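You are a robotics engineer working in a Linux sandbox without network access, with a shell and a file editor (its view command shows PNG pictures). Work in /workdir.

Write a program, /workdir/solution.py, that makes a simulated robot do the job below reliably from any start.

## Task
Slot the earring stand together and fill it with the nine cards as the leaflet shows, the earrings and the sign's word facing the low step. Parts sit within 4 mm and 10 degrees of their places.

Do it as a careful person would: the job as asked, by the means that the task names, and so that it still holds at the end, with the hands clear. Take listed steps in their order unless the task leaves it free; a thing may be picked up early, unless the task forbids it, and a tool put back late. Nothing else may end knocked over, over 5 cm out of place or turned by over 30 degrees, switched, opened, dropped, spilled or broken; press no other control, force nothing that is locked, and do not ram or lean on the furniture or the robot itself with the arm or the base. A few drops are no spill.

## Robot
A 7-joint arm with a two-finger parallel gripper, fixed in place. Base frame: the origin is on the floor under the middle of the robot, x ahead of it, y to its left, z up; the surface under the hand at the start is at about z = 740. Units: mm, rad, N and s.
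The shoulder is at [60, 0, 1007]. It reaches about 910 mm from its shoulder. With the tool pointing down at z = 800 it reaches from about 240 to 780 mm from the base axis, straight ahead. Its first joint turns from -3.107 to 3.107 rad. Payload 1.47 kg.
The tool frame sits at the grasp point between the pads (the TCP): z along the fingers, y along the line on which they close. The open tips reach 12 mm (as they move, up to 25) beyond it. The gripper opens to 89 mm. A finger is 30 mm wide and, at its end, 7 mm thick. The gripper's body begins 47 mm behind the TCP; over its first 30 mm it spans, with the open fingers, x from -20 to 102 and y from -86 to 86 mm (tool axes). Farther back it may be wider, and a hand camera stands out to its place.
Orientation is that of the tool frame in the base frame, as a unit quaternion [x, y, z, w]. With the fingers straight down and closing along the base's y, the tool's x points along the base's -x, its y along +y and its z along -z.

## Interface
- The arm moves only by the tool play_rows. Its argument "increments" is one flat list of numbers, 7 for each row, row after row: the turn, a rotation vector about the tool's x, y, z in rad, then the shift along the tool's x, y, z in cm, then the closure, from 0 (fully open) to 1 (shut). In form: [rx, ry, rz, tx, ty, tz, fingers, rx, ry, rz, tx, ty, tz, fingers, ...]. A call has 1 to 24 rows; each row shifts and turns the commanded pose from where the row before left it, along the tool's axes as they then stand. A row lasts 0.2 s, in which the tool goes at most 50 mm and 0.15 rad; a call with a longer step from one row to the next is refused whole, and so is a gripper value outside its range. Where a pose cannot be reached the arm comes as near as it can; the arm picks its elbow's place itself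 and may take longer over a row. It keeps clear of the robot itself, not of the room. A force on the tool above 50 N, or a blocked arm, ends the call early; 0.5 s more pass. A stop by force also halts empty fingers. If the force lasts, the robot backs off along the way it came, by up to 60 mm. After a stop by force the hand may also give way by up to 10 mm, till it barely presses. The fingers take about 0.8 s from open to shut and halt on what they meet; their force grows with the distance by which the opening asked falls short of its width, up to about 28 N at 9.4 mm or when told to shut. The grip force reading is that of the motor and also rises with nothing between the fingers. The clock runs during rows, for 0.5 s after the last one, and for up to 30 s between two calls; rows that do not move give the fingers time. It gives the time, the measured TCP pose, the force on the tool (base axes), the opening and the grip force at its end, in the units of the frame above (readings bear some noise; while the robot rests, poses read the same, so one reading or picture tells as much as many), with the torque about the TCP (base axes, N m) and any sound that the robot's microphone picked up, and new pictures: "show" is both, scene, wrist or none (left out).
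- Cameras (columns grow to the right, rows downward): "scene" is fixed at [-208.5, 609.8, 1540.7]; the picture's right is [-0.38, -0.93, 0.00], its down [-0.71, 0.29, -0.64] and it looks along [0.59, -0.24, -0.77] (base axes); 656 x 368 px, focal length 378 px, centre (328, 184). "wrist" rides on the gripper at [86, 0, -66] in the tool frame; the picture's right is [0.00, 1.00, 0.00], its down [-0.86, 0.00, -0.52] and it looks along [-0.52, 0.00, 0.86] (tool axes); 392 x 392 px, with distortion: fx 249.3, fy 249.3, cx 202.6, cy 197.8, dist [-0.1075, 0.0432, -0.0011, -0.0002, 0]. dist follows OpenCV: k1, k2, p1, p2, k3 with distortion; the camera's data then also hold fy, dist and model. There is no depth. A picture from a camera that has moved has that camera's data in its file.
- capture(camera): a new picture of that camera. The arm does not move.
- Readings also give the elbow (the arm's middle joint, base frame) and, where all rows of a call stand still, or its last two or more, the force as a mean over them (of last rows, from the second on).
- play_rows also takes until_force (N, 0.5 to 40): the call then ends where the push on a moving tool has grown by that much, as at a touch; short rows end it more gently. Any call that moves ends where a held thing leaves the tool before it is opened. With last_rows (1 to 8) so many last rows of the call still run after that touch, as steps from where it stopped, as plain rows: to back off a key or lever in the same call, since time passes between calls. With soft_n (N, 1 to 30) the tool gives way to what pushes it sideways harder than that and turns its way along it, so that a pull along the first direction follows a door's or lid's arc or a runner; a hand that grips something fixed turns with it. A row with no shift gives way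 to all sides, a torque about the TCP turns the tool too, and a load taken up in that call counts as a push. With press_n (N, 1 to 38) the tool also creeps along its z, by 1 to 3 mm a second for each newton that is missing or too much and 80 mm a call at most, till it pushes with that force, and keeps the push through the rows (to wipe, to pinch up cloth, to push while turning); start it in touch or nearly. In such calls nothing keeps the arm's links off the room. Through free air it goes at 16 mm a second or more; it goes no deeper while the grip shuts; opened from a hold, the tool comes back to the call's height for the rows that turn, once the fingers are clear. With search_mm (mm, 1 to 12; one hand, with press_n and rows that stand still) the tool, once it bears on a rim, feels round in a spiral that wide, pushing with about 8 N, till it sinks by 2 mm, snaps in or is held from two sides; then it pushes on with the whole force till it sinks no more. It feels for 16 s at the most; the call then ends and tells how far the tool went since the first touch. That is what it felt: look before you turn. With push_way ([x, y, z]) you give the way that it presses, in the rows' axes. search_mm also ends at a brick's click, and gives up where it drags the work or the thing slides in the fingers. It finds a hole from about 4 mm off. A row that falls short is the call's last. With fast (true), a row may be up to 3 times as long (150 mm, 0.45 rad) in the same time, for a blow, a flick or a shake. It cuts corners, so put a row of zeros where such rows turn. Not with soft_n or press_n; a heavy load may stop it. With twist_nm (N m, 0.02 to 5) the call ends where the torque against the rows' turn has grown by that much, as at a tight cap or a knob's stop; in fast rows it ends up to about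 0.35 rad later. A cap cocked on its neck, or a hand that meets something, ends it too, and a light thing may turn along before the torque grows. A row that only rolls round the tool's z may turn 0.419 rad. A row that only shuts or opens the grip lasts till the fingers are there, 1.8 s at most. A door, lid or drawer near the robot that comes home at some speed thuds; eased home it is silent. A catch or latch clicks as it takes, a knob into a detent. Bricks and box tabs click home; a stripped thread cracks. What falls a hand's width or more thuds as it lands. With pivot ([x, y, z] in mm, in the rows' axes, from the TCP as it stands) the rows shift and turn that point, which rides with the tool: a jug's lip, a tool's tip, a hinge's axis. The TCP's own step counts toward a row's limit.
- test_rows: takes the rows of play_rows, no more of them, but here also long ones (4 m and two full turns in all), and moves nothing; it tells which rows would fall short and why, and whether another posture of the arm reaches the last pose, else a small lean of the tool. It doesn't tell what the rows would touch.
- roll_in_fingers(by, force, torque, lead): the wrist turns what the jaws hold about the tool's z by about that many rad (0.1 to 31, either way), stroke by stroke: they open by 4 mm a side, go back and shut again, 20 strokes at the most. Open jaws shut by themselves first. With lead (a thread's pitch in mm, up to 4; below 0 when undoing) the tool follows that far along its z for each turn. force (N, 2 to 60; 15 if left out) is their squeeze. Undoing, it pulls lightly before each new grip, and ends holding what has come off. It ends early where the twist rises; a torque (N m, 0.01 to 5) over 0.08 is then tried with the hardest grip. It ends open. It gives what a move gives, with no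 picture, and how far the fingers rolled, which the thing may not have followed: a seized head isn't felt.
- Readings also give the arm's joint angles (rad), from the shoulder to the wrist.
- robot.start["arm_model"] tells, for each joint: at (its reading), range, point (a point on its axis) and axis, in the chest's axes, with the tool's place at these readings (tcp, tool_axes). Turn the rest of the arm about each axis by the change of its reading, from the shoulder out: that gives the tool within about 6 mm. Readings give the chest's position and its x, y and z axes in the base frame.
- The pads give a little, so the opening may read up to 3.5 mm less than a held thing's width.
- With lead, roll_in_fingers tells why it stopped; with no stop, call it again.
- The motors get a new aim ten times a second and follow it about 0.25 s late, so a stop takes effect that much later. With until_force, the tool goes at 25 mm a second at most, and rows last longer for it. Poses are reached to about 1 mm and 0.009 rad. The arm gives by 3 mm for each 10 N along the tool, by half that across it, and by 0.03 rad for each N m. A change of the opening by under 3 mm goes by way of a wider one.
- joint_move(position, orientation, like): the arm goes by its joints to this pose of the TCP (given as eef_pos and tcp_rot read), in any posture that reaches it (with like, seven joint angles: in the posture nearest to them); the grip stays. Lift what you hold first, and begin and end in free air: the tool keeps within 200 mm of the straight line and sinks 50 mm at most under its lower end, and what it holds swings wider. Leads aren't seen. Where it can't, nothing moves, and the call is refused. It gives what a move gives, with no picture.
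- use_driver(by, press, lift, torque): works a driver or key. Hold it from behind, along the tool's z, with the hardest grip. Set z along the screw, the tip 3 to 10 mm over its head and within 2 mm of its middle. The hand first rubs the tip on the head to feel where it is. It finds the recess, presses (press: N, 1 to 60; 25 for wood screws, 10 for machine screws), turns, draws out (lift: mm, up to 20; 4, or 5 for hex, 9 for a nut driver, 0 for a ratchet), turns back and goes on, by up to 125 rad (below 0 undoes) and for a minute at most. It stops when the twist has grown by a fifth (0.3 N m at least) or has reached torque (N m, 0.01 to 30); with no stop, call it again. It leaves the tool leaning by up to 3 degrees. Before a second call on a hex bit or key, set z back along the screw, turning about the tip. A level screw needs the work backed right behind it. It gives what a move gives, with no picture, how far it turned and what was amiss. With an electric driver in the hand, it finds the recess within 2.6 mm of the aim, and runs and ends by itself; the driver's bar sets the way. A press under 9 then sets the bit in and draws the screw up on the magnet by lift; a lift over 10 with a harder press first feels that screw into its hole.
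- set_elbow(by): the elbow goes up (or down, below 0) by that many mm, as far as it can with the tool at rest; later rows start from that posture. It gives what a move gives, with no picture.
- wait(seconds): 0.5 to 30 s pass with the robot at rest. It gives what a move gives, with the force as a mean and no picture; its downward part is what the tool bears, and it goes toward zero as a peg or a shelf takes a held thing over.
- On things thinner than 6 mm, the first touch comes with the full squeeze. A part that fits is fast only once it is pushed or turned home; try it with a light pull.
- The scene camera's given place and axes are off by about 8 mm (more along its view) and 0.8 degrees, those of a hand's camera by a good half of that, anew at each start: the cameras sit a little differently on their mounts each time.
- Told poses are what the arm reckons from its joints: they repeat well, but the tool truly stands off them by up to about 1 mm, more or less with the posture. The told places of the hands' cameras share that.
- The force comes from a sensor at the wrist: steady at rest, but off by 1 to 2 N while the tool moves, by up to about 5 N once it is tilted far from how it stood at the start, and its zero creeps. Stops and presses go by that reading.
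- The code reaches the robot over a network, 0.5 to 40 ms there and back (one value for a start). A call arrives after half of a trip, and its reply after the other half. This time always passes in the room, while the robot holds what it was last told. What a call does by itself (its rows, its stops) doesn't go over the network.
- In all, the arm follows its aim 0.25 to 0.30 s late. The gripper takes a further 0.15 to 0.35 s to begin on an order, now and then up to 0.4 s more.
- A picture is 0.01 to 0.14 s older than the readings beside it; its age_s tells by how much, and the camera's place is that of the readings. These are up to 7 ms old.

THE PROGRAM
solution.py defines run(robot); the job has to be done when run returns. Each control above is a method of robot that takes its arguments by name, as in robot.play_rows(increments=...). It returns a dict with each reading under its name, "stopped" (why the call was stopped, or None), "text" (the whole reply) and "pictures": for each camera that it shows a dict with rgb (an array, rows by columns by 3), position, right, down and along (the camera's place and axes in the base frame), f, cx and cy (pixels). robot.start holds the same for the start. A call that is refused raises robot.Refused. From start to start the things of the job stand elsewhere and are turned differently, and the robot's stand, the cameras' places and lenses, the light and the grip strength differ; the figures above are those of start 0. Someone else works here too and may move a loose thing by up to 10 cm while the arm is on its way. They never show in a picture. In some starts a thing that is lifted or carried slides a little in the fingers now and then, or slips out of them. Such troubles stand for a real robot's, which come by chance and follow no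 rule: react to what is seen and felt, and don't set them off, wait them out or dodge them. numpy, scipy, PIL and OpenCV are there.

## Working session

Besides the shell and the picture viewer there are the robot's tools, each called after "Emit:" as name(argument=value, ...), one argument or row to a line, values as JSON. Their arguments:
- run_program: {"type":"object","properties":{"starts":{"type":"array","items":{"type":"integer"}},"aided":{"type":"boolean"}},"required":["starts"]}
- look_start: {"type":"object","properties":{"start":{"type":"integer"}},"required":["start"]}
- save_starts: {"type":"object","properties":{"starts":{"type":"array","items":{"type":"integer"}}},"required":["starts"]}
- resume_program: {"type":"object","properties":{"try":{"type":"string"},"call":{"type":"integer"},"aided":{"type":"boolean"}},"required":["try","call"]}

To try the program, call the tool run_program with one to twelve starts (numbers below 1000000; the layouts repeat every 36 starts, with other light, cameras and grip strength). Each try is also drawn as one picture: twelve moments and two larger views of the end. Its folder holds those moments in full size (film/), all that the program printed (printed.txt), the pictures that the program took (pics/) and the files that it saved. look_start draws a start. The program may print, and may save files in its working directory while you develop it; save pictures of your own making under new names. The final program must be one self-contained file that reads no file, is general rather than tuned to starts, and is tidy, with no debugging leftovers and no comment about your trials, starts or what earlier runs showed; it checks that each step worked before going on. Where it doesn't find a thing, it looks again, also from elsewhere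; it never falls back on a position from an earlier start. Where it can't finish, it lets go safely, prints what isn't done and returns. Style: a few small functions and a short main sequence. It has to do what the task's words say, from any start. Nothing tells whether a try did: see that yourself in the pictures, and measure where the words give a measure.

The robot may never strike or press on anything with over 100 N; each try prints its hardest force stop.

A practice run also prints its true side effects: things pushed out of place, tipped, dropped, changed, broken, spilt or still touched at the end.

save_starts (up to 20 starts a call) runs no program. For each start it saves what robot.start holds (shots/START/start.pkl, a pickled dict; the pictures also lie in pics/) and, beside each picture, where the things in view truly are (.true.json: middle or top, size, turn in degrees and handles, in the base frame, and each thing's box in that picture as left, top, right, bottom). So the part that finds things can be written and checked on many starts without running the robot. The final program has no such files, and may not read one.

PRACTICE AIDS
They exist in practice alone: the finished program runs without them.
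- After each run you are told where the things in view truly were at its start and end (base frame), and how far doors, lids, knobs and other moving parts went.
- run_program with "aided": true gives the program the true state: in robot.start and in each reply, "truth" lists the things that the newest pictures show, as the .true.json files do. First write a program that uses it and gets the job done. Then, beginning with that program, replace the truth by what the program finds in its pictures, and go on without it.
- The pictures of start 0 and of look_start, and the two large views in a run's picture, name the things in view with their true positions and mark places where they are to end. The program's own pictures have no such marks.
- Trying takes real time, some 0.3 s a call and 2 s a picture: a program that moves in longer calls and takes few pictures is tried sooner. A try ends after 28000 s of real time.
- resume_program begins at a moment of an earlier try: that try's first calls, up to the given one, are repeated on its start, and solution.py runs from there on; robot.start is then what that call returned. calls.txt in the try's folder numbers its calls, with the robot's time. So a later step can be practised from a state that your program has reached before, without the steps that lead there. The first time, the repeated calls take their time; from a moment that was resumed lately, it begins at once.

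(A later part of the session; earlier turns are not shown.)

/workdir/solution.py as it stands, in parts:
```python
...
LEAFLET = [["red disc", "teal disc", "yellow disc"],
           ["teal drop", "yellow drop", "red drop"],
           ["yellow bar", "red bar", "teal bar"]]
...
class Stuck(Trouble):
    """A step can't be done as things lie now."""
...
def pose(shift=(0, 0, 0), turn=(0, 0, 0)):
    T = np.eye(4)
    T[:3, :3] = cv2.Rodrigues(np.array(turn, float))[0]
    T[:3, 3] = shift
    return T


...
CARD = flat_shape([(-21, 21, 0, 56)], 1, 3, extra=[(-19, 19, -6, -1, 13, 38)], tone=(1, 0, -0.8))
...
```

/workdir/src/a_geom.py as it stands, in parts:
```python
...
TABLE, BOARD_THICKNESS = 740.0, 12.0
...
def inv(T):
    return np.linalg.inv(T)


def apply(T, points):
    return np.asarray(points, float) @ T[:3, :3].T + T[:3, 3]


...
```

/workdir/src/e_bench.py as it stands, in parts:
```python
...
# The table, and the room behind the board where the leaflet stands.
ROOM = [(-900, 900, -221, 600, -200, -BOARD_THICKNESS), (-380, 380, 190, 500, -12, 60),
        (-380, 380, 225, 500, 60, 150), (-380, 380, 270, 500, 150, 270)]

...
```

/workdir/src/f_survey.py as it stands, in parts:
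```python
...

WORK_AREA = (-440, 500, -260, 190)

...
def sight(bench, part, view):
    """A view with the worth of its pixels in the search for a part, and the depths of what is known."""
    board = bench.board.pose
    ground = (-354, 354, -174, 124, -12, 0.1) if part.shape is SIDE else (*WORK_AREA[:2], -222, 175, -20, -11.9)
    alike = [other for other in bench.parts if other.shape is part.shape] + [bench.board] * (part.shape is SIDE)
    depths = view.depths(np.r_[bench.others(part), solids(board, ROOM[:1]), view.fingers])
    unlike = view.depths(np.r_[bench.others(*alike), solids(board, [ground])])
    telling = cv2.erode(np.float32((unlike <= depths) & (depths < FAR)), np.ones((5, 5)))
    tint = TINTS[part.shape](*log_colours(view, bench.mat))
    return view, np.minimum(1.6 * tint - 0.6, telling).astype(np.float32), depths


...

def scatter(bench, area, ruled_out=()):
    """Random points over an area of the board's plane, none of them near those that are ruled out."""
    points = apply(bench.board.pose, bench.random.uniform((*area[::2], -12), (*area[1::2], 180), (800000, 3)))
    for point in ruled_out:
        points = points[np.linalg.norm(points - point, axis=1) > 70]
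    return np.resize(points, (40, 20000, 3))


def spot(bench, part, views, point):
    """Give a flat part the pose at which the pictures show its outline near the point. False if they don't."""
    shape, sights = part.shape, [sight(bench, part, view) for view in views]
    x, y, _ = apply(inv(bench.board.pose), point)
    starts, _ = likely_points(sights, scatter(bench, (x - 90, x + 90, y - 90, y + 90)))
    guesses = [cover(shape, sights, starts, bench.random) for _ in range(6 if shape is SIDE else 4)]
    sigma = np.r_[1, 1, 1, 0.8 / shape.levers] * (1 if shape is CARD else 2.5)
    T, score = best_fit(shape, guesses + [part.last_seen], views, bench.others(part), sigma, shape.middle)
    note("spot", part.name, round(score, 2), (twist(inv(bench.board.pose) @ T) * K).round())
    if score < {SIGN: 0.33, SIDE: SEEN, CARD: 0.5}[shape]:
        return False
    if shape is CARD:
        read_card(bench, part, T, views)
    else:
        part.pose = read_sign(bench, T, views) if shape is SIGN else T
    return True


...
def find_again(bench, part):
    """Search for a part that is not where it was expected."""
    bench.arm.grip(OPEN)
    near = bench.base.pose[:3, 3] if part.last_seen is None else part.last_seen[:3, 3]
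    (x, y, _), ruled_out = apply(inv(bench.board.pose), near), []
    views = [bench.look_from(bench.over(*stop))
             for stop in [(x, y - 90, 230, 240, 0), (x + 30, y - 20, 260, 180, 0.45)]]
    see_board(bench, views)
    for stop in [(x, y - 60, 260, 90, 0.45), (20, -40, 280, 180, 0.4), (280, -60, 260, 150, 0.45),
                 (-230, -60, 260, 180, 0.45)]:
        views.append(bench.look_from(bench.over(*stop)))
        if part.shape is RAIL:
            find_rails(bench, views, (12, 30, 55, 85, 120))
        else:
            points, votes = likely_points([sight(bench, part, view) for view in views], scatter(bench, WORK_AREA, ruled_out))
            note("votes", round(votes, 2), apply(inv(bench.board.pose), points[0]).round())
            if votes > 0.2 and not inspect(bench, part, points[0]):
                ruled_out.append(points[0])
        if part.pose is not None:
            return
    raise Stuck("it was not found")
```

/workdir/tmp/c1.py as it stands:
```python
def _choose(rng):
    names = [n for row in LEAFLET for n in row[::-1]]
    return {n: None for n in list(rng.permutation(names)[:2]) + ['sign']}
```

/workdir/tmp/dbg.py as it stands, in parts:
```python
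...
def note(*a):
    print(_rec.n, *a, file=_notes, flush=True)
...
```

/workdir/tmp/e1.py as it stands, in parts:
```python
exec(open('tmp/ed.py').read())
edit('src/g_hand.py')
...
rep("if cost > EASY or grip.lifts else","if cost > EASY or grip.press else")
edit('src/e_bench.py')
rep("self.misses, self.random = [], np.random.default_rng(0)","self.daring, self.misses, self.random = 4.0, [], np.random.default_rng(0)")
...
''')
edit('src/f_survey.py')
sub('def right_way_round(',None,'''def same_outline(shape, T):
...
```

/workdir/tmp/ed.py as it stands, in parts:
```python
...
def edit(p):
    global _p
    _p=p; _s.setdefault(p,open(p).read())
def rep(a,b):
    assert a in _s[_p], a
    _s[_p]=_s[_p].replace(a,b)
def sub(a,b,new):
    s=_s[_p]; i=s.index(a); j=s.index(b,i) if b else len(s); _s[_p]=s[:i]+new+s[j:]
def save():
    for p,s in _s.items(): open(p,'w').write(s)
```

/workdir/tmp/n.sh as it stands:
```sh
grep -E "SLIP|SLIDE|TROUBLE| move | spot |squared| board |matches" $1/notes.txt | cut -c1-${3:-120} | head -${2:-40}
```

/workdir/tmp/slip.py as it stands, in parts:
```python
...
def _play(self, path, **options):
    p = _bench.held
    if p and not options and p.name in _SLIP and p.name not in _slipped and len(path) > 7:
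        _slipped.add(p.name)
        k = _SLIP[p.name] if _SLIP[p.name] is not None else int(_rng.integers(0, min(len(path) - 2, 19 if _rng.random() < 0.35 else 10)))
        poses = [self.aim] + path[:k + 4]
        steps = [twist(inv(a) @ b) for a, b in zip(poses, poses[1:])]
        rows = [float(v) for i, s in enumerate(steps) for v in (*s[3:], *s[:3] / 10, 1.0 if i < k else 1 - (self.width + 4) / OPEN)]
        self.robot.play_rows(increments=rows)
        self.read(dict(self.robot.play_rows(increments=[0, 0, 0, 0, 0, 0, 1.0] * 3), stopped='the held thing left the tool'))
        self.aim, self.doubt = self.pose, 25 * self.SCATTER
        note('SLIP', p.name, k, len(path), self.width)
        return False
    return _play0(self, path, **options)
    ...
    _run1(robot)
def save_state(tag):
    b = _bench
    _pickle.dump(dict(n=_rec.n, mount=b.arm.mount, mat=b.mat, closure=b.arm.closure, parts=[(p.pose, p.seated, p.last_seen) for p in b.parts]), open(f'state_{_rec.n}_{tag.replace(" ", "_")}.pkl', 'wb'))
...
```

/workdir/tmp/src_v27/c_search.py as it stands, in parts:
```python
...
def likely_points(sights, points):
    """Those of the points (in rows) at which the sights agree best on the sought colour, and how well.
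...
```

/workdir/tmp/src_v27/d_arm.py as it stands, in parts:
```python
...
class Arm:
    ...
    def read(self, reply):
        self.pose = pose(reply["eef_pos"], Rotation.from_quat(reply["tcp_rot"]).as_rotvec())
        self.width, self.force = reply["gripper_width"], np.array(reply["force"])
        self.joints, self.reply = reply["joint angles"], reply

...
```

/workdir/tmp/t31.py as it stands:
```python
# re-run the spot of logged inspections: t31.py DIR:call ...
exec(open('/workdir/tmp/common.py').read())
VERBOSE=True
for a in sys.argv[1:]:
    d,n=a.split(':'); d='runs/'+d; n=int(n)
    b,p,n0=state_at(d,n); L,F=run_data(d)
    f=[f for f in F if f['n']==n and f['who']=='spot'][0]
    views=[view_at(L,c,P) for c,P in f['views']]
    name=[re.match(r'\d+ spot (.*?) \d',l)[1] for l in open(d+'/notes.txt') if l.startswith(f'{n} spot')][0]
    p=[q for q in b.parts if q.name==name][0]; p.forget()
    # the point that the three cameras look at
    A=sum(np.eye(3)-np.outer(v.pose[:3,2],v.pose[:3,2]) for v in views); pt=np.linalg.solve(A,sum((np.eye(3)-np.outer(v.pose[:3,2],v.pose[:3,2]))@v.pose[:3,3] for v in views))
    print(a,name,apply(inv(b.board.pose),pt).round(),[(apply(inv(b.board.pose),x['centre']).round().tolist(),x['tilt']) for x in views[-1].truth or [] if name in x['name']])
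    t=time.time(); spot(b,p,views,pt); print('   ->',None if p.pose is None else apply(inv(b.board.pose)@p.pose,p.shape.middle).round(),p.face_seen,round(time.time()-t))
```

View /workdir/tmp/v.png

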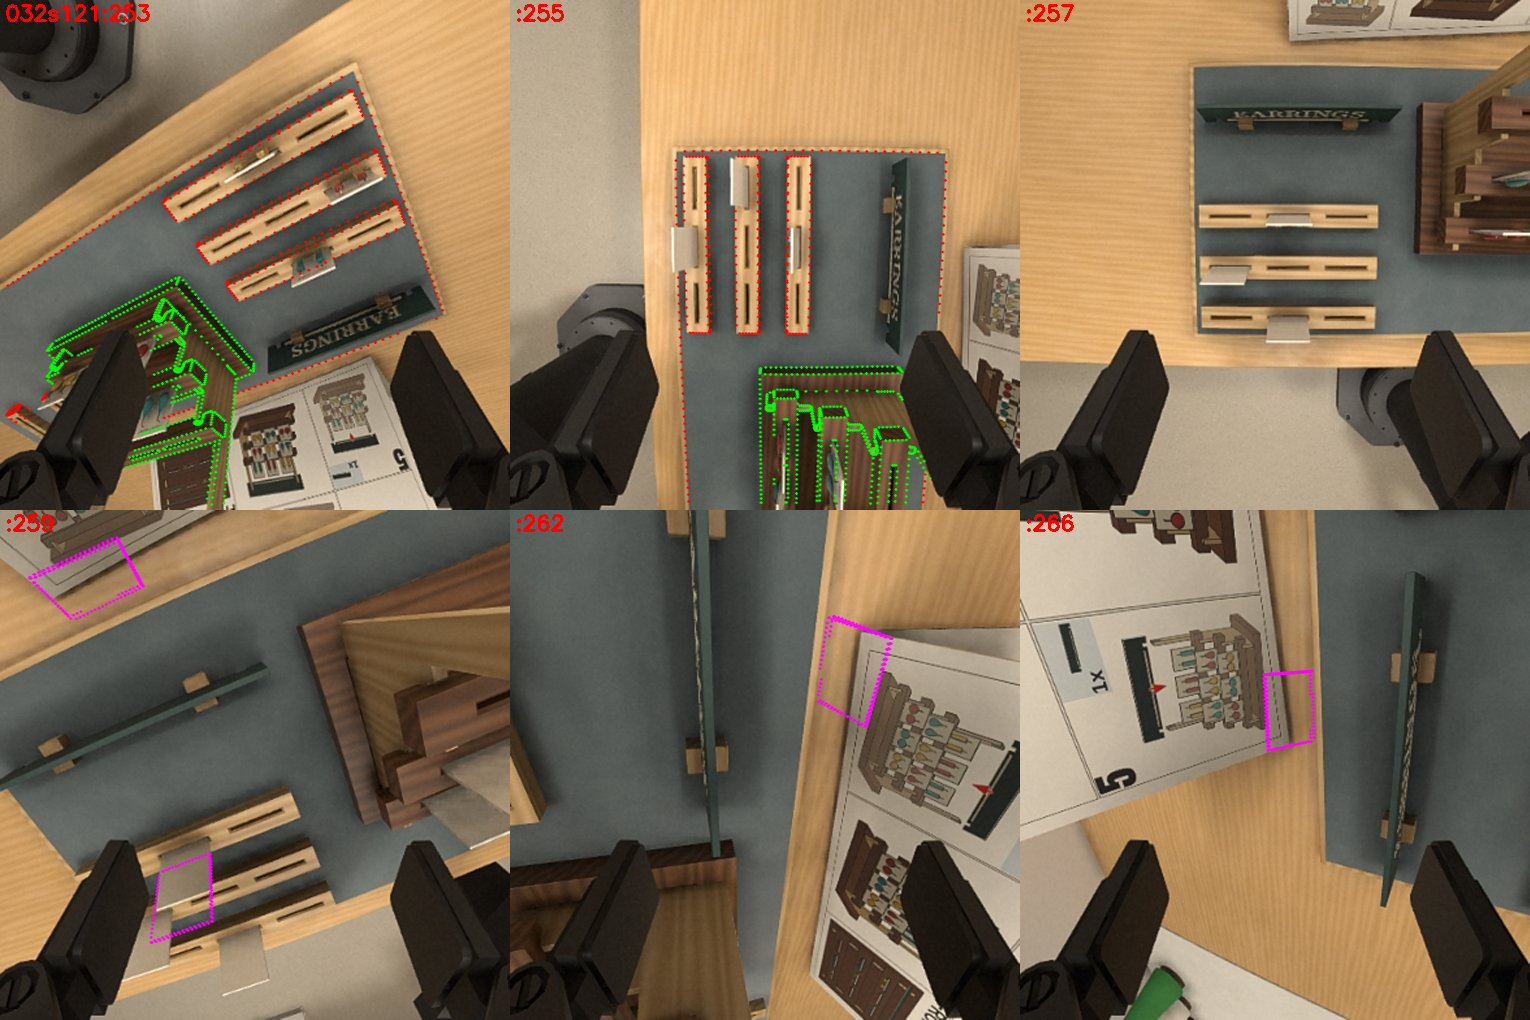

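```bash
cd /workdir && python - <<'E'
exec(open('tmp/ed.py').read())
edit('src/e_bench.py')
rep('''ROOM = [(-900, 900, -221, 600, -200, -BOARD_THICKNESS), (-380, 380, 190, 500, -12, 60),
        (-380, 380, 225, 500, 60, 150), (-380, 380, 270, 500, 150, 270)]''','''ROOM = ([(-900, 900, -221, 600, -200, -BOARD_THICKNESS)]
        + [(-380, 380, y, 500, -BOARD_THICKNESS, z) for y, z in ((150, 20), (190, 60), (225, 150), (270, 270))])''')
edit('src/f_survey.py')
rep('-222, 175, -20','-222, 135, -20')
rep('WORK_AREA = (-440, 500, -260, 190)','WORK_AREA = (-440, 500, -260, 190)')
sub('def scatter(','    for point in ruled_out','''def scatter(bench, near, reach, ruled_out=()):
    """Random points over the work area within reach of a point, none of them by those that are ruled out."""
    low, high = (np.clip(apply(inv(bench.board.pose), near)[:2] + side, WORK_AREA[::2], WORK_AREA[1::2])
                 for side in (-reach, reach))
    points = apply(bench.board.pose, bench.random.uniform((*low, -12), (*high, 180), (800000, 3)))
''')
rep('''    x, y, _ = apply(inv(bench.board.pose), point)
    starts, _ = likely_points(sights, scatter(bench, (x - 90, x + 90, y - 90, y + 90)))''','''    starts, _ = likely_points(sights, scatter(bench, point, 90))''')
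rep('''    for stop in [(x, y - 60, 260, 90, 0.45), (20, -40, 280, 180, 0.4), (280, -60, 260, 150, 0.45),
                 (-230, -60, 260, 180, 0.45)]:''','''    for reach, stop in [(130, (x, y - 60, 260, 90, 0.45)), (300, (20, -40, 280, 180, 0.4)),
                        (900, (280, -60, 260, 150, 0.45)), (900, (-230, -60, 260, 180, 0.45))]:''')
rep('''            points, votes = likely_points([sight(bench, part, view) for view in views], scatter(bench, WORK_AREA, ruled_out))
''','''            sights = [sight(bench, part, view) for view in views]
            points, votes = likely_points(sights, scatter(bench, near, reach, ruled_out))
''')
save()
E
OMP_NUM_THREADS=1 timeout 550 python tmp/t18.py 2>&1 | cut -c1-200
```

```text
44:101 yellow disc | seat    -    | move 1.59 t2 s0.20 o12 z[-0.   1.  -0.2] e[ 0. 40.] [237. -95.  20.] 0 4s
44:126 teal disc | seat    -    | move    -    None 0 6s
44:188 teal drop | seat    -    | move 2.81 t2 s1.40 o28 z[-0.1 -0.1 -1. ] e[ 0. 40.] [245. -87.  20.] 0 6s
44:253 yellow bar | seat    -    | move 2.47 t2 s1.40 o28 z[ 0.1  0.3 -0.9] e[-40.  -0.] [245. -89.  15.] 0 5s
44:275 sign | seat    -    | move 1.16 t42 s0.00 o58 z[ 0.  0. -1.] e[0. 0.] [-250. -149.   16.] 2 1s
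46:103 yellow disc | seat    -    | move 1.87 t2 s0.20 o11 z[0. 1. 0.] e[  0. -40.] [ 240. -100.   20.] 0 4s
46:142 red disc | seat    -    | move 0.20 t22 s0.00 o38 z[ 0.   0.6 -0.8] e[0. 0.] [-312. -154.   15.] 0 0s
46:178 yellow drop | seat    -    | move 1.32 t2 s0.00 o18 z[ 0.6  0.8 -0.2] e[28. 28.] [236. -95.  25.] 0 4s
46:217 teal bar | seat    -    | move 2.02 t2 s0.00 o10 z[-0.1  0.8 -0.6] e[ 0. 40.] [ 240. -100.   20.] 0 4s
46:274 sign | seat 0.66 t4 s0.00 o24 z[-0.4 -0.  -0.9] e[ 0. 52.] | move 1.87 t4 s0.00 o24 z[-0.4 -0.  -0.9] e[ 0. 52.] [ 245. -107.   15.] 0 2s
48:126 teal disc | seat    -    | move 1.85 t22 s0.00 o38 z[ 0.1  0.7 -0.7] e[0. 0.] [-312. -154.   15.] 0 9s
48:152 red disc | seat    -    | move 2.47 t2 s1.40 o28 z[ 0.1  0.2 -1. ] e[-28. -28.] [245. -86.  25.] 0 7s
48:179 red drop | seat    -    | move 1.69 t2 s0.40 o14 z[-0.7  0.4 -0.6] e[28. 28.] [ 245. -104.   25.] 0 4s
48:206 yellow drop | seat    -    | move    -    None 0 9s
48:288 sign | seat    -    | move 2.26 t4 s1.00 o29 z[ 0.  -0.1 -1. ] e[  0. -52.] [245. -89.  24.] 2 7s
57:147 red drop | seat    -    | move 1.66 t2 s0.40 o14 z[-0.  -0.5 -0.9] e[ 0. 40.] [250. -90.  20.] 0 5s
57:231 red bar | seat    -    | move 3.36 t22 s0.00 o38 z[-0.   0.1 -1. ] e[0. 0.] [-188. -154.   15.] 0 7s
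57:270 sign | seat 0.23 t4 s0.00 o24 z[-0.1 -0.  -1. ] e[ 0. 52.] | move 1.44 t4 s0.00 o24 z[-0.1 -0.  -1. ] e[ 0. 52.] [ 245. -107.   15.] 0 0s
58:33 left side | seat    -    | move 0.32 t72 s0.00 o86 z[-0. -0. -1.] e[0. 0.] [  5. -53.  21.] 0 0s
59:110 left side | seat    -    | move 1.26 t6 s0.00 o26 z[ 0.1  0.1 -1. ] e[-66.  -0.] [ 42. -16.  45.] 0 0s
62:50 right side | seat    -    | move 0.17 t72 s0.00 o86 z[ 0.   0.2 -1. ] e[0. 0.] [  5. -54.  21.] 0 0s
63:33 left side | seat    -    | move 0.11 t72 s0.00 o86 z[-0. -0. -1.] e[0. 0.] [  4. -53.  20.] 0 0s
```

```bash
cd /workdir && python - <<'E'
s=open('tmp/slip.py').read()
s=s.replace("int(_rng.integers(0, min(len(path) - 2, 19 if _rng.random() < 0.35 else 10)))","int(_rng.integers(0, min(len(path) - 2, 12)))")
s=s[:s.index('def save_state')]+'''
_spent = {}
_put0, _complete0 = put_in, complete
def put_in(bench, part):
    if _spent.get(part.name, 0) > 230:
        raise Stuck('CAP')
    n = _rec.n
    try:
        _put0(bench, part)
        if part.last_seen is not None: note('RECOVERED', part.name, _spent.get(part.name, 0) + _rec.n - n)
    finally:
        _spent[part.name] = _spent.get(part.name, 0) + _rec.n - n
def complete(bench, step):
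    try:
        _complete0(bench, step)
    except Trouble:
        if step[0].shape is not CARD: raise
_inspect0 = inspect
def inspect(bench, part, point):
    r = _inspect0(bench, part, point)
    key = part.name if part.shape is CARD else part.name.split()[-1]
    note('  true', part.name, [(apply(inv(bench.board.pose), x['centre']).round().tolist(), x['tilt']) for x in _rec.last.get('truth') or [] if key in x['name']],
         'seen', None if part.pose is None else (apply(inv(bench.board.pose) @ part.pose, (part.shape.plate[:, ::2].min(0) + part.shape.plate[:, 1::2].max(0)) / 2).round(), round(np.degrees(np.arccos(np.clip(part.pose[2, 2], -1, 1)))), round(part.pose[2, 1], 2)))
    return r
'''
open('tmp/slip.py','w').write(s)
open('tmp/c1.py','w').write('''def _choose(rng):
    names = [n for row in LEAFLET for n in row[::-1]]
    return {n: None for n in [names[rng.integers(0, 4)], names[rng.integers(5, 9)], 'sign']}
''')
open('tmp/n.sh','w').write('''grep -E "SLIP|SLIDE|TROUBLE| move | true |RECOV|squared" $1/notes.txt | grep -v "TROUBLE CAP" | tr -s ' ' | cut -c1-${3:-130} | head -${2:-40}
''')
E
cat src/*.py tmp/dbg.py tmp/slip.py tmp/c1.py > solution.py; python -c "
import ast;ast.parse(open('solution.py').read())"; OMP_NUM_THREADS=1 python tmp/t31.py 029_start67:81
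```

```text
029_start67:81 teal bar [-243.  -40.   79.] [([-249.0, -49.0, 31.0], 11)]
    spot teal bar 0.75 [-250.  -40.    7.   11.   -0.    0.]
    matches teal bar [0.25 0.   0.   0.36] [0.  0.2 0.  0.  0.  0.3 0.4 0.  0. ] [ 0.19 -0.1  -0.05  0.18]
   -> [-250.  -45.   34.] True 11
```

Emit:
run_program(
  starts=[100,135,69,70,71],
  aided=true,
)

```text
start 100: the program ran to its end; ended at 2001 s after 763 calls; force stops 0; side effects: none; picture: runs/034_start100/film.png
truly, at the start (base frame, mm): stepped side middle [610.0, 334.0, 847.0], turned -45.0 degrees; stepped side middle [674.0, 271.0, 847.0], turned -45.0 degrees; slotted rail middle [340.0, 243.0, 749.0], turned 136.0 degrees; red disc earring card middle [183.0, 544.0, 786.0], turned -45.0 degrees; teal disc earring card middle [266.0, 539.0, 786.0], turned -45.0 degrees; yellow disc earring card middle [101.0, 549.0, 786.0], turned -45.0 degrees; slotted rail middle [567.0, 85.0, 761.0], turned -12.0 degrees; teal drop earring card middle [178.0, 626.0, 786.0], turned -45.0 degrees; yellow drop earring card middle [188.0, 461.0, 786.0], turned -45.0 degrees; red drop earring card middle [227.0, 500.0, 786.0], turned -45.0 degrees; slotted rail middle [568.0, 228.0, 761.0], turned -45.0 degrees; yellow bar earring card middle [144.0, 505.0, 786.0], turned -45.0 degrees; red bar earring card middle [139.0, 588.0, 786.0], turned -45.0 degrees; teal bar earring card middle [222.0, 583.0, 786.0], turned -45.0 degrees; earrings sign middle [308.0, 654.0, 773.0], turned -45.0 degrees; earring stand board middle [414.0, 421.0, 753.0], turned -45.0 degrees
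truly, at the end (base frame, mm): stepped side middle [371.0, 499.0, 851.0], turned -45.0 degrees; stepped side middle [491.0, 377.0, 851.0], turned -45.0 degrees; slotted rail middle [456.0, 462.0, 863.0], turned 134.0 degrees; red disc earring card middle [351.0, 435.0, 823.0], turned -45.0 degrees; teal disc earring card middle [102.0, 550.0, 769.0], turned 135.0 degrees; yellow disc earring card middle [426.0, 358.0, 823.0], turned -45.0 degrees; slotted rail middle [424.0, 432.0, 829.0], turned -45.0 degrees; teal drop earring card middle [382.0, 465.0, 857.0], turned -45.0 degrees; yellow drop earring card middle [420.0, 427.0, 857.0], turned -45.0 degrees; red drop earring card middle [458.0, 388.0, 857.0], turned -45.0 degrees; slotted rail middle [393.0, 401.0, 795.0], turned -45.0 degrees; yellow bar earring card middle [413.0, 497.0, 891.0], turned -46.0 degrees; red bar earring card middle [451.0, 458.0, 891.0], turned -46.0 degrees; teal bar earring card middle [489.0, 420.0, 891.0], turned -46.0 degrees; earrings sign middle [477.0, 483.0, 941.0], turned -45.0 degrees; earring stand base middle [431.0, 438.0, 761.0], turned -45.0 degrees
top rail: there is no room to grip it
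teal disc: it slipped out
teal disc: there is no room to grip it
teal bar: it slipped out
teal bar: there is no room to grip it
teal disc: the fingers missed it
teal disc: there is no room to grip it
teal disc: there is no room to grip it
teal disc: there is no room to grip it
sign: it slipped out
teal disc: CAP
teal disc: CAP
teal disc: CAP
teal disc: CAP
The work can't go on.
Not done: teal disc

start 135: the program ran to its end; ended at 2547 s after 867 calls; force stops 0; side effects: none; picture: runs/034_start135/film.png
truly, at the start (base frame, mm): stepped side middle [575.0, 441.0, 847.0], turned -45.0 degrees; stepped side middle [639.0, 377.0, 847.0], turned -45.0 degrees; slotted rail middle [456.0, 258.0, 761.0], turned -45.0 degrees; red disc earring card middle [148.0, 650.0, 786.0], turned -45.0 degrees; teal disc earring card middle [231.0, 645.0, 786.0], turned -45.0 degrees; yellow disc earring card middle [65.0, 655.0, 786.0], turned -45.0 degrees; slotted rail middle [532.0, 241.0, 761.0], turned -43.0 degrees; teal drop earring card middle [143.0, 733.0, 786.0], turned -45.0 degrees; yellow drop earring card middle [153.0, 567.0, 786.0], turned -45.0 degrees; red drop earring card middle [192.0, 606.0, 786.0], turned -45.0 degrees; slotted rail middle [696.0, 318.0, 759.0], turned -113.0 degrees; yellow bar earring card middle [109.0, 611.0, 786.0], turned -45.0 degrees; red bar earring card middle [104.0, 694.0, 786.0], turned -45.0 degrees; teal bar earring card middle [187.0, 689.0, 786.0], turned -45.0 degrees; earrings sign middle [272.0, 760.0, 773.0], turned -45.0 degrees; earring stand base middle [396.0, 544.0, 761.0], turned -45.0 degrees
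truly, at the end (base frame, mm): stepped side middle [333.0, 602.0, 851.0], turned -44.0 degrees; stepped side middle [454.0, 483.0, 851.0], turned -44.0 degrees; slotted rail middle [418.0, 567.0, 863.0], turned -45.0 degrees; red disc earring card middle [314.0, 538.0, 823.0], turned -45.0 degrees; teal disc earring card middle [352.0, 500.0, 823.0], turned -45.0 degrees; yellow disc earring card middle [390.0, 463.0, 823.0], turned -45.0 degrees; slotted rail middle [387.0, 536.0, 829.0], turned -45.0 degrees; teal drop earring card middle [344.0, 570.0, 857.0], turned -45.0 degrees; yellow drop earring card middle [382.0, 532.0, 857.0], turned -45.0 degrees; red drop earring card middle [314.0, 547.0, 831.0], turned -45.0 degrees; slotted rail middle [357.0, 505.0, 795.0], turned -45.0 degrees; yellow bar earring card middle [376.0, 601.0, 891.0], turned -45.0 degrees; red bar earring card middle [156.0, 569.0, 770.0], turned 136.0 degrees; teal bar earring card middle [452.0, 525.0, 891.0], turned -45.0 degrees; earrings sign middle [503.0, 305.0, 754.0], turned -44.0 degrees; earring stand base middle [393.0, 543.0, 761.0], turned -45.0 degrees
middle rail: the fingers met something
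red drop: it slipped out
red drop: there is no room to grip it
red bar: it slipped out
red bar: there is no room to grip it
red drop: it was not found
red bar: the arm fell short
red bar: the arm fell short
red bar: the arm fell short
red drop: there is no room to grip it
red bar: the arm fell short
red bar: it was not found
red drop: the arm fell short
red drop: there is no room to grip it
red bar: CAP
sign: there is no room to grip it
sign: it slipped out
sign: there is no room to grip it
sign: the fingers missed it
sign: there is no room to grip it
sign: there is no room to grip it
The work can't go on.
Not done: red drop, red bar, sign

start 69: the program ran to its end; ended at 1506 s after 571 calls; force stops 0; side effects: none; picture: runs/034_start69/film.png
truly, at the start (base frame, mm): stepped side middle [504.0, 441.0, 847.0], turned -45.0 degrees; stepped side middle [568.0, 377.0, 847.0], turned -45.0 degrees; slotted rail middle [385.0, 258.0, 761.0], turned -45.0 degrees; red disc earring card middle [77.0, 650.0, 786.0], turned -45.0 degrees; teal disc earring card middle [160.0, 645.0, 786.0], turned -45.0 degrees; yellow disc earring card middle [-5.0, 655.0, 786.0], turned -45.0 degrees; slotted rail middle [424.0, 296.0, 761.0], turned -45.0 degrees; teal drop earring card middle [72.0, 733.0, 786.0], turned -45.0 degrees; yellow drop earring card middle [82.0, 567.0, 786.0], turned -45.0 degrees; red drop earring card middle [121.0, 606.0, 786.0], turned -45.0 degrees; slotted rail middle [462.0, 334.0, 761.0], turned -45.0 degrees; yellow bar earring card middle [38.0, 611.0, 786.0], turned -45.0 degrees; red bar earring card middle [33.0, 694.0, 786.0], turned -45.0 degrees; teal bar earring card middle [116.0, 689.0, 786.0], turned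 -45.0 degrees; earrings sign middle [202.0, 760.0, 773.0], turned -45.0 degrees; earring stand board middle [308.0, 527.0, 753.0], turned -45.0 degrees
truly, at the end (base frame, mm): stepped side middle [265.0, 604.0, 851.0], turned -45.0 degrees; stepped side middle [385.0, 484.0, 851.0], turned -45.0 degrees; slotted rail middle [350.0, 569.0, 863.0], turned -45.0 degrees; red disc earring card middle [245.0, 541.0, 823.0], turned -45.0 degrees; teal disc earring card middle [284.0, 503.0, 823.0], turned -45.0 degrees; yellow disc earring card middle [322.0, 464.0, 823.0], turned -45.0 degrees; slotted rail middle [319.0, 538.0, 829.0], turned -45.0 degrees; teal drop earring card middle [276.0, 572.0, 857.0], turned -45.0 degrees; yellow drop earring card middle [314.0, 534.0, 857.0], turned -45.0 degrees; red drop earring card middle [352.0, 496.0, 857.0], turned -45.0 degrees; slotted rail middle [288.0, 507.0, 795.0], turned -45.0 degrees; yellow bar earring card middle [308.0, 602.0, 891.0], turned -45.0 degrees; red bar earring card middle [404.0, 261.0, 756.0], turned -44.0 degrees; teal bar earring card middle [384.0, 526.0, 891.0], turned -45.0 degrees; earrings sign middle [371.0, 589.0, 941.0], turned -45.0 degrees; earring stand base middle [325.0, 545.0, 761.0], turned -45.0 degrees
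teal disc: it slipped out
red bar: it slipped out
red bar: the arm fell short
red bar: there is no room to grip it
red bar: the fingers missed it
red bar: the fingers missed it
red bar: the fingers missed it
red bar: the fingers missed it
red bar: the fingers missed it
red bar: the fingers missed it
red bar: CAP
sign: it slipped out
sign: there is no room to grip it
red bar: CAP
red bar: CAP
red bar: CAP
red bar: CAP
The work can't go on.
Not done: red bar

start 70: the program ran to its end; ended at 1907 s after 707 calls; force stops 0; side effects: none; picture: runs/034_start70/film.png
truly, at the start (base frame, mm): stepped side middle [568.0, -45.0, 847.0], turned -90.0 degrees; stepped side middle [568.0, -135.0, 847.0], turned -90.0 degrees; slotted rail middle [353.0, -17.0, 761.0], turned 95.0 degrees; red disc earring card middle [414.0, 405.0, 786.0], turned -90.0 degrees; teal disc earring card middle [469.0, 343.0, 786.0], turned -90.0 degrees; yellow disc earring card middle [359.0, 467.0, 786.0], turned -90.0 degrees; slotted rail middle [410.0, -70.0, 761.0], turned -86.0 degrees; teal drop earring card middle [469.0, 467.0, 786.0], turned -90.0 degrees; yellow drop earring card middle [359.0, 343.0, 786.0], turned -90.0 degrees; red drop earring card middle [414.0, 343.0, 786.0], turned -90.0 degrees; slotted rail middle [463.0, -90.0, 761.0], turned -90.0 degrees; yellow bar earring card middle [359.0, 405.0, 786.0], turned -90.0 degrees; red bar earring card middle [414.0, 467.0, 786.0], turned -90.0 degrees; teal bar earring card middle [469.0, 405.0, 786.0], turned -90.0 degrees; earrings sign middle [580.0, 395.0, 773.0], turned -90.0 degrees; earring stand base middle [515.0, 155.0, 761.0], turned -90.0 degrees
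truly, at the end (base frame, mm): stepped side middle [515.0, 240.0, 851.0], turned -90.0 degrees; stepped side middle [515.0, 71.0, 851.0], turned -90.0 degrees; slotted rail middle [462.0, 155.0, 795.0], turned 90.0 degrees; red disc earring card middle [456.0, 209.0, 823.0], turned -90.0 degrees; teal disc earring card middle [456.0, 155.0, 823.0], turned -90.0 degrees; yellow disc earring card middle [456.0, 102.0, 823.0], turned -90.0 degrees; slotted rail middle [550.0, 155.0, 863.0], turned -90.0 degrees; teal drop earring card middle [500.0, 210.0, 857.0], turned -90.0 degrees; red drop earring card middle [395.0, 359.0, 764.0], turned -90.0 degrees; slotted rail middle [506.0, 156.0, 829.0], turned -90.0 degrees; yellow bar earring card middle [544.0, 210.0, 891.0], turned -90.0 degrees; earrings sign middle [360.0, 406.0, 769.0], turned 90.0 degrees; earring stand board middle [490.0, 155.0, 753.0], turned -90.0 degrees; earring stand base middle [515.0, 155.0, 761.0], turned -90.0 degrees
red drop: it slipped out
red drop: there is no room to grip it
teal drop: it slipped out
teal drop: there is no room to grip it
teal bar: there is no room to grip it
red drop: there is no room to grip it
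teal drop: the fingers met something
red drop: there is no room to grip it
red drop: the fingers missed it
red drop: the fingers missed it
red drop: the fingers missed it
sign: it slipped out
sign: there is no room to grip it
sign: the fingers missed it
sign: there is no room to grip it
sign: there is no room to grip it
sign: CAP
The work can't go on.
Not done: red drop, sign

start 71: the program ran to its end; ended at 1553 s after 569 calls; force stops 0; side effects: none; picture: runs/034_start71/film.png
truly, at the start (base frame, mm): stepped side middle [469.0, 334.0, 847.0], turned -45.0 degrees; stepped side middle [532.0, 271.0, 847.0], turned -45.0 degrees; slotted rail middle [194.0, 382.0, 761.0], turned -44.0 degrees; red disc earring card middle [42.0, 544.0, 786.0], turned -45.0 degrees; teal disc earring card middle [125.0, 539.0, 786.0], turned -45.0 degrees; yellow disc earring card middle [-41.0, 549.0, 786.0], turned -45.0 degrees; slotted rail middle [388.0, 190.0, 761.0], turned -45.0 degrees; teal drop earring card middle [37.0, 626.0, 786.0], turned -45.0 degrees; yellow drop earring card middle [47.0, 461.0, 786.0], turned -45.0 degrees; red drop earring card middle [86.0, 500.0, 786.0], turned -45.0 degrees; slotted rail middle [426.0, 228.0, 761.0], turned -45.0 degrees; yellow bar earring card middle [3.0, 505.0, 786.0], turned -45.0 degrees; red bar earring card middle [-2.0, 588.0, 786.0], turned -45.0 degrees; teal bar earring card middle [81.0, 583.0, 786.0], turned -45.0 degrees; earrings sign middle [166.0, 654.0, 773.0], turned -45.0 degrees; earring stand board middle [272.0, 421.0, 753.0], turned -45.0 degrees
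truly, at the end (base frame, mm): stepped side middle [229.0, 498.0, 851.0], turned -45.0 degrees; stepped side middle [350.0, 378.0, 851.0], turned -45.0 degrees; slotted rail middle [314.0, 463.0, 863.0], turned -45.0 degrees; red disc earring card middle [27.0, 530.0, 764.0], turned -45.0 degrees; teal disc earring card middle [248.0, 396.0, 823.0], turned -45.0 degrees; yellow disc earring card middle [286.0, 358.0, 823.0], turned -45.0 degrees; slotted rail middle [283.0, 431.0, 829.0], turned -45.0 degrees; teal drop earring card middle [240.0, 465.0, 857.0], turned -45.0 degrees; yellow drop earring card middle [279.0, 426.0, 857.0], turned -45.0 degrees; red drop earring card middle [316.0, 389.0, 857.0], turned -45.0 degrees; slotted rail middle [252.0, 400.0, 795.0], turned -45.0 degrees; yellow bar earring card middle [47.0, 459.0, 770.0], turned 135.0 degrees; red bar earring card middle [309.0, 458.0, 891.0], turned -45.0 degrees; teal bar earring card middle [347.0, 420.0, 891.0], turned -45.0 degrees; earrings sign middle [334.0, 483.0, 941.0], turned -45.0 degrees
red disc: it slipped out
red disc: there is no room to grip it
yellow bar: it slipped out
yellow bar: there is no room to grip it
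red disc: there is no room to grip it
yellow bar: the fingers missed it
yellow bar: the fingers missed it
yellow bar: the fingers missed it
red disc: there is no room to grip it
yellow bar: the fingers missed it
yellow bar: the fingers missed it
yellow bar: the arm fell short
red disc: there is no room to grip it
yellow bar: the arm fell short
yellow bar: CAP
sign: it slipped out
yellow bar: CAP
yellow bar: CAP
yellow bar: CAP
yellow bar: CAP
The work can't go on.
Not done: yellow bar
```

```bash
cd /workdir; for s in 100 69 70; do echo == $s; sh tmp/n.sh runs/034_start$s 60 120 | grep -v "slipped out"; done
```

```text
== 100
60 squared [ 1.2 0.5 -1.5]
121 TROUBLE there is no room to grip it
145 RECOVERED top rail 30
168 SLIP teal disc 7 18 0.0
184 true teal disc [([-99.0, -98.0, 8.0], 110)] seen (array([-100., -101., 12.]), 109, np.float64(0.95))
184 TROUBLE there is no room to grip it
253 SLIP teal bar 3 24 0.0
268 true teal bar [([-247.0, -73.0, 15.0], 81)] seen (array([-249., -74., 20.]), 96, np.float64(0.99))
268 TROUBLE there is no room to grip it
311 true teal disc [([-98.0, -99.0, 8.0], 112)] seen (array([-100., -102., 12.]), 112, np.float64(0.93))
311 move teal disc 2.44 2.0 10 [261. -71. 15. -88. -91. 126.]
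322 TROUBLE the fingers missed it
338 true teal disc [([-91.0, -108.0, 7.0], 105)] seen (array([ -92., -109., 11.]), 76, np.float64(0.96))
338 TROUBLE there is no room to grip it
349 true teal bar [([-247.0, -73.0, 15.0], 81)] seen (array([-249., -73., 19.]), 95, np.float64(1.0))
349 move teal bar 2.44 2.0 10 [ 250. -115. 38. -98. -68. 2.]
375 true teal bar [([247.0, -96.0, 3.0], 90)] seen (array([245., -96., 1.]), 90, np.float64(-1.0))
375 move teal bar 0.04 22 0 [-188. -126. 15. 0. -127. 127.]
395 true teal bar [([-187.0, -156.0, 17.0], 90)] seen (array([-188., -158., 15.]), 91, np.float64(-1.0))
412 squared [ 0.5 -0.1 -0.1]
426 RECOVERED teal bar 109
436 true teal disc [([-91.0, -108.0, 7.0], 105)] seen (array([ -93., -110., 11.]), 75, np.float64(0.97))
436 move teal disc 2.57 2.0 10 [ 217. -89. 15. -100. 43. -100.]
460 true teal disc [([247.0, -97.0, 2.0], 90)] seen (array([245., -98., 1.]), 91, np.float64(-1.0))
460 move teal disc 0.04 22 0 [-312. -126. 15. 0. -127. 127.]
481 true teal disc [([-312.0, -153.0, 16.0], 90)] seen (array([-313., -154., 15.]), 91, np.float64(-1.0))
481 move teal disc 0.04 22 0 [-312. -126. 15. 0. -127. 127.]
500 true teal disc [([-310.0, -153.0, 16.0], 90)] seen (array([-311., -154., 15.]), 92, np.float64(-1.0))
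500 move teal disc 0.04 22 0 [-312. -126. 15. 0. -127. 127.]
519 true teal disc [([-310.0, -153.0, 16.0], 90)] seen (array([-312., -154., 15.]), 91, np.float64(-1.0))
519 TROUBLE there is no room to grip it
528 true teal disc [([-310.0, -153.0, 16.0], 90)] seen (array([-311., -154., 15.]), 92, np.float64(-1.0))
528 move teal disc 0.04 22 0 [-312. -126. 15. 0. -127. 127.]
549 true teal disc [([-310.0, -153.0, 16.0], 90)] seen (array([-312., -154., 15.]), 91, np.float64(-1.0))
549 move teal disc 0.04 22 0 [-312. -126. 15. 0. -127. 127.]
568 true teal disc [([-310.0, -152.0, 16.0], 90)] seen (array([-311., -154., 15.]), 91, np.float64(-1.0))
568 move teal disc 0.04 22 0 [-312. -126. 15. 0. -127. 127.]
587 true teal disc [([-310.0, -152.0, 16.0], 90)] seen (array([-311., -153., 15.]), 91, np.float64(-1.0))
587 move teal disc 0.04 22 0 [-312. -126. 15. 0. -127. 127.]
606 true teal disc [([-310.0, -153.0, 16.0], 90)] seen (array([-312., -154., 15.]), 91, np.float64(-1.0))
606 TROUBLE there is no room to grip it
607 TROUBLE The work can't go on.
618 SLIP sign 6 23 0.0
634 true sign [([-225.0, 36.0, 20.0], 0)] seen (array([-225., 33., 25.]), 10, np.float64(0.17))
654 squared [ 0.5 -0.6 12.5]
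688 squared [0.7 0.5 7.5]
725 squared [ 0.2 -0.1 7.5]
750 RECOVERED sign 142
762 TROUBLE The work can't go on.
== 69
126 SLIP teal disc 1 18 0.0
142 true teal disc [([-191.0, -52.0, 34.0], 19)] seen (array([-190., -49., 36.]), 20, np.float64(0.33))
159 RECOVERED teal disc 40
244 SLIP red bar 7 27 0.0
259 true red bar [([-287.0, -82.0, 17.0], 90)] seen (array([-286., -80., 15.]), 90, np.float64(-1.0))
259 move red bar 0.04 22 0 [-188. -126. 15. 0. -127. 127.]
282 true red bar [([-188.0, -157.0, 17.0], 90)] seen (array([-188., -156., 14.]), 90, np.float64(-1.0))
294 squared [ 0.5 0.4 -3.2]
304 TROUBLE the arm fell short
326 true red bar [([246.0, -125.0, 3.0], 90)] seen (array([ 246., -124., 6.]), 89, np.float64(1.0))
326 TROUBLE there is no room to grip it
356 true red bar [([246.0, -125.0, 3.0], 90)] seen (array([ 246., -124., 6.]), 90, np.float64(1.0))
356 move red bar 2.44 2.0 10 [ 263. -85. 38. -116. -74. 74.]
366 TROUBLE the fingers missed it
383 true red bar [([253.0, -131.0, 3.0], 90)] seen (array([ 254., -130., 6.]), 91, np.float64(1.0))
383 move red bar 2.44 2.0 10 [ 227. -85. 38. -116. 74. -74.]
394 TROUBLE the fingers missed it
410 true red bar [([250.0, -136.0, 3.0], 90)] seen (array([ 251., -135., 6.]), 91, np.float64(1.0))
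410 move red bar 2.44 2.0 10 [ 251. -67. 15. 40. -102. 102.]
421 TROUBLE the fingers missed it
438 true red bar [([243.0, -136.0, 3.0], 90)] seen (array([ 244., -135., 6.]), 90, np.float64(1.0))
438 move red bar 2.44 2.0 10 [ 239. -67. 15. 40. 102. -102.]
449 TROUBLE the fingers missed it
466 true red bar [([253.0, -134.0, 3.0], 90)] seen (array([ 254., -133., 6.]), 90, np.float64(1.0))
466 move red bar 2.44 2.0 10 [ 214. -92. 11. -65. 29. -102.]
476 TROUBLE the fingers missed it
493 true red bar [([258.0, -142.0, 3.0], 90)] seen (array([ 259., -141., 6.]), 89, np.float64(1.0))
493 move red bar 2.44 2.0 10 [276. -92. 11. -65. -29. 102.]
504 TROUBLE the fingers missed it
506 TROUBLE The work can't go on.
521 SLIP sign 11 25 0.0
536 true sign [([-176.0, 49.0, 78.0], 39)] seen (array([-175., 50., 79.]), 39, np.float64(0.03))
536 TROUBLE there is no room to grip it
544 true sign [([-176.0, 49.0, 78.0], 39)] seen (array([-175., 50., 79.]), 39, np.float64(0.03))
560 RECOVERED sign 52
570 TROUBLE The work can't go on.
== 70
154 SLIP red drop 3 20 0.0
171 true red drop [([-190.0, -122.0, 10.0], 90)] seen (array([-190., -121., 15.]), 89, np.float64(1.0))
171 TROUBLE there is no room to grip it
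195 SLIP teal drop 7 22 0.0
210 true teal drop [([-267.0, -41.0, 40.0], 6)] seen (array([-266., -37., 42.]), 6, np.float64(0.11))
210 TROUBLE there is no room to grip it
211 TROUBLE there is no room to grip it
255 true red drop [([-190.0, -122.0, 10.0], 90)] seen (array([-190., -122., 15.]), 90, np.float64(1.0))
255 TROUBLE there is no room to grip it
266 true teal drop [([-267.0, -41.0, 40.0], 6)] seen (array([-266., -37., 41.]), 7, np.float64(0.12))
272 TROUBLE the fingers met something
287 true teal drop [([-267.0, -41.0, 39.0], 9)] seen (array([-266., -38., 42.]), 9, np.float64(0.16))
287 move teal drop 1.46 2.0 0 [214. -98. 11. -26. 59. -59.]
311 true teal drop [([243.0, -97.0, 2.0], 90)] seen (array([243., -97., 1.]), 90, np.float64(-1.0))
311 move teal drop 0.04 22 0 [-250. -126. 15. 0. -127. 127.]
334 true teal drop [([-252.0, -155.0, 16.0], 90)] seen (array([-252., -155., 15.]), 91, np.float64(-1.0))
346 squared [ 0.6 1. -1.3]
359 RECOVERED teal drop 124
384 true red drop [([-190.0, -122.0, 10.0], 90)] seen (array([-189., -122., 15.]), 90, np.float64(1.0))
384 TROUBLE there is no room to grip it
395 true red drop [([-190.0, -122.0, 10.0], 90)] seen (array([-190., -121., 15.]), 91, np.float64(1.0))
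395 move red drop 2.64 2.0 10 [ 273. -101. 15. -37. -84. 37.]
408 TROUBLE the fingers missed it
426 true red drop [([-201.0, -121.0, 10.0], 90)] seen (array([-201., -120., 15.]), 91, np.float64(1.0))
426 move red drop 2.51 2.0 10 [261. -71. 15. -88. -91. 126.]
437 TROUBLE the fingers missed it
453 true red drop [([-191.0, -120.0, 10.0], 90)] seen (array([-191., -121., 15.]), 89, np.float64(1.0))
453 move red drop 2.59 2.0 10 [ 217. -101. 15. -37. 84. -37.]
463 TROUBLE the fingers missed it
464 TROUBLE The work can't go on.
475 SLIP sign 1 26 0.0
489 true sign [([-240.0, 94.0, 8.0], 112)] seen (array([-240., 103., 7.]), 59, np.float64(-0.86))
489 TROUBLE there is no room to grip it
499 true sign [([-240.0, 94.0, 8.0], 112)] seen (array([-239., 103., 7.]), 59, np.float64(-0.85))
499 move sign 2.04 4.0 0 [ 224. -137. 60. -48. -28. -28.]
511 TROUBLE the fingers missed it
526 true sign [([-237.0, 101.0, 0.0], 90)] seen (array([-236., 101., 1.]), 91, np.float64(-1.0))
526 move sign 0.11 42 0 [-250. -134. 16. 0. -127. 127.]
551 true sign [([-250.0, -156.0, 15.0], 98)] seen (array([-250., -155., 16.]), 100, np.float64(-0.99))
551 move sign 0.04 42 0 [-250. -134. 16. 0. -127. 127.]
571 true sign [([-250.0, -155.0, 15.0], 98)] seen (array([-250., -155., 16.]), 100, np.float64(-0.99))
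571 move sign 0.04 42 0 [-250. -134. 16. 0. -127. 127.]
591 true sign [([-251.0, -155.0, 15.0], 98)] seen (array([-250., -155., 16.]), 100, np.float64(-0.98))
591 move sign 0.04 42 0 [-250. -134. 16. 0. -127. 127.]
613 true sign [([-251.0, -155.0, 15.0], 98)] seen (array([-250., -155., 15.]), 101, np.float64(-0.98))
613 TROUBLE there is no room to grip it
622 true sign [([-251.0, -155.0, 15.0], 98)] seen (array([-250., -155., 15.]), 100, np.float64(-0.98))
622 move sign 0.04 42 0 [-250. -134. 16. 0. -127. 127.]
642 true sign [([-250.0, -155.0, 15.0], 98)] seen (array([-249., -155., 16.]), 100, np.float64(-0.98))
642 move sign 0.04 42 0 [-250. -134. 16. 0. -127. 127.]
664 true sign [([-250.0, -155.0, 15.0], 98)] seen (array([-250., -155., 16.]), 100, np.float64(-0.98))
664 move sign 0.04 42 0 [-250. -134. 16. 0. -127. 127.]
684 true sign [([-250.0, -155.0, 15.0], 98)] seen (array([-249., -155., 16.]), 101, np.float64(-0.98))
684 move sign 0.04 42 0 [-250. -134. 16. 0. -127. 127.]
704 true sign [([-251.0, -155.0, 15.0], 98)] seen (array([-250., -155., 15.]), 100, np.float64(-0.98))
704 TROUBLE there is no room to grip it
706 TROUBLE The work can't go on.
```

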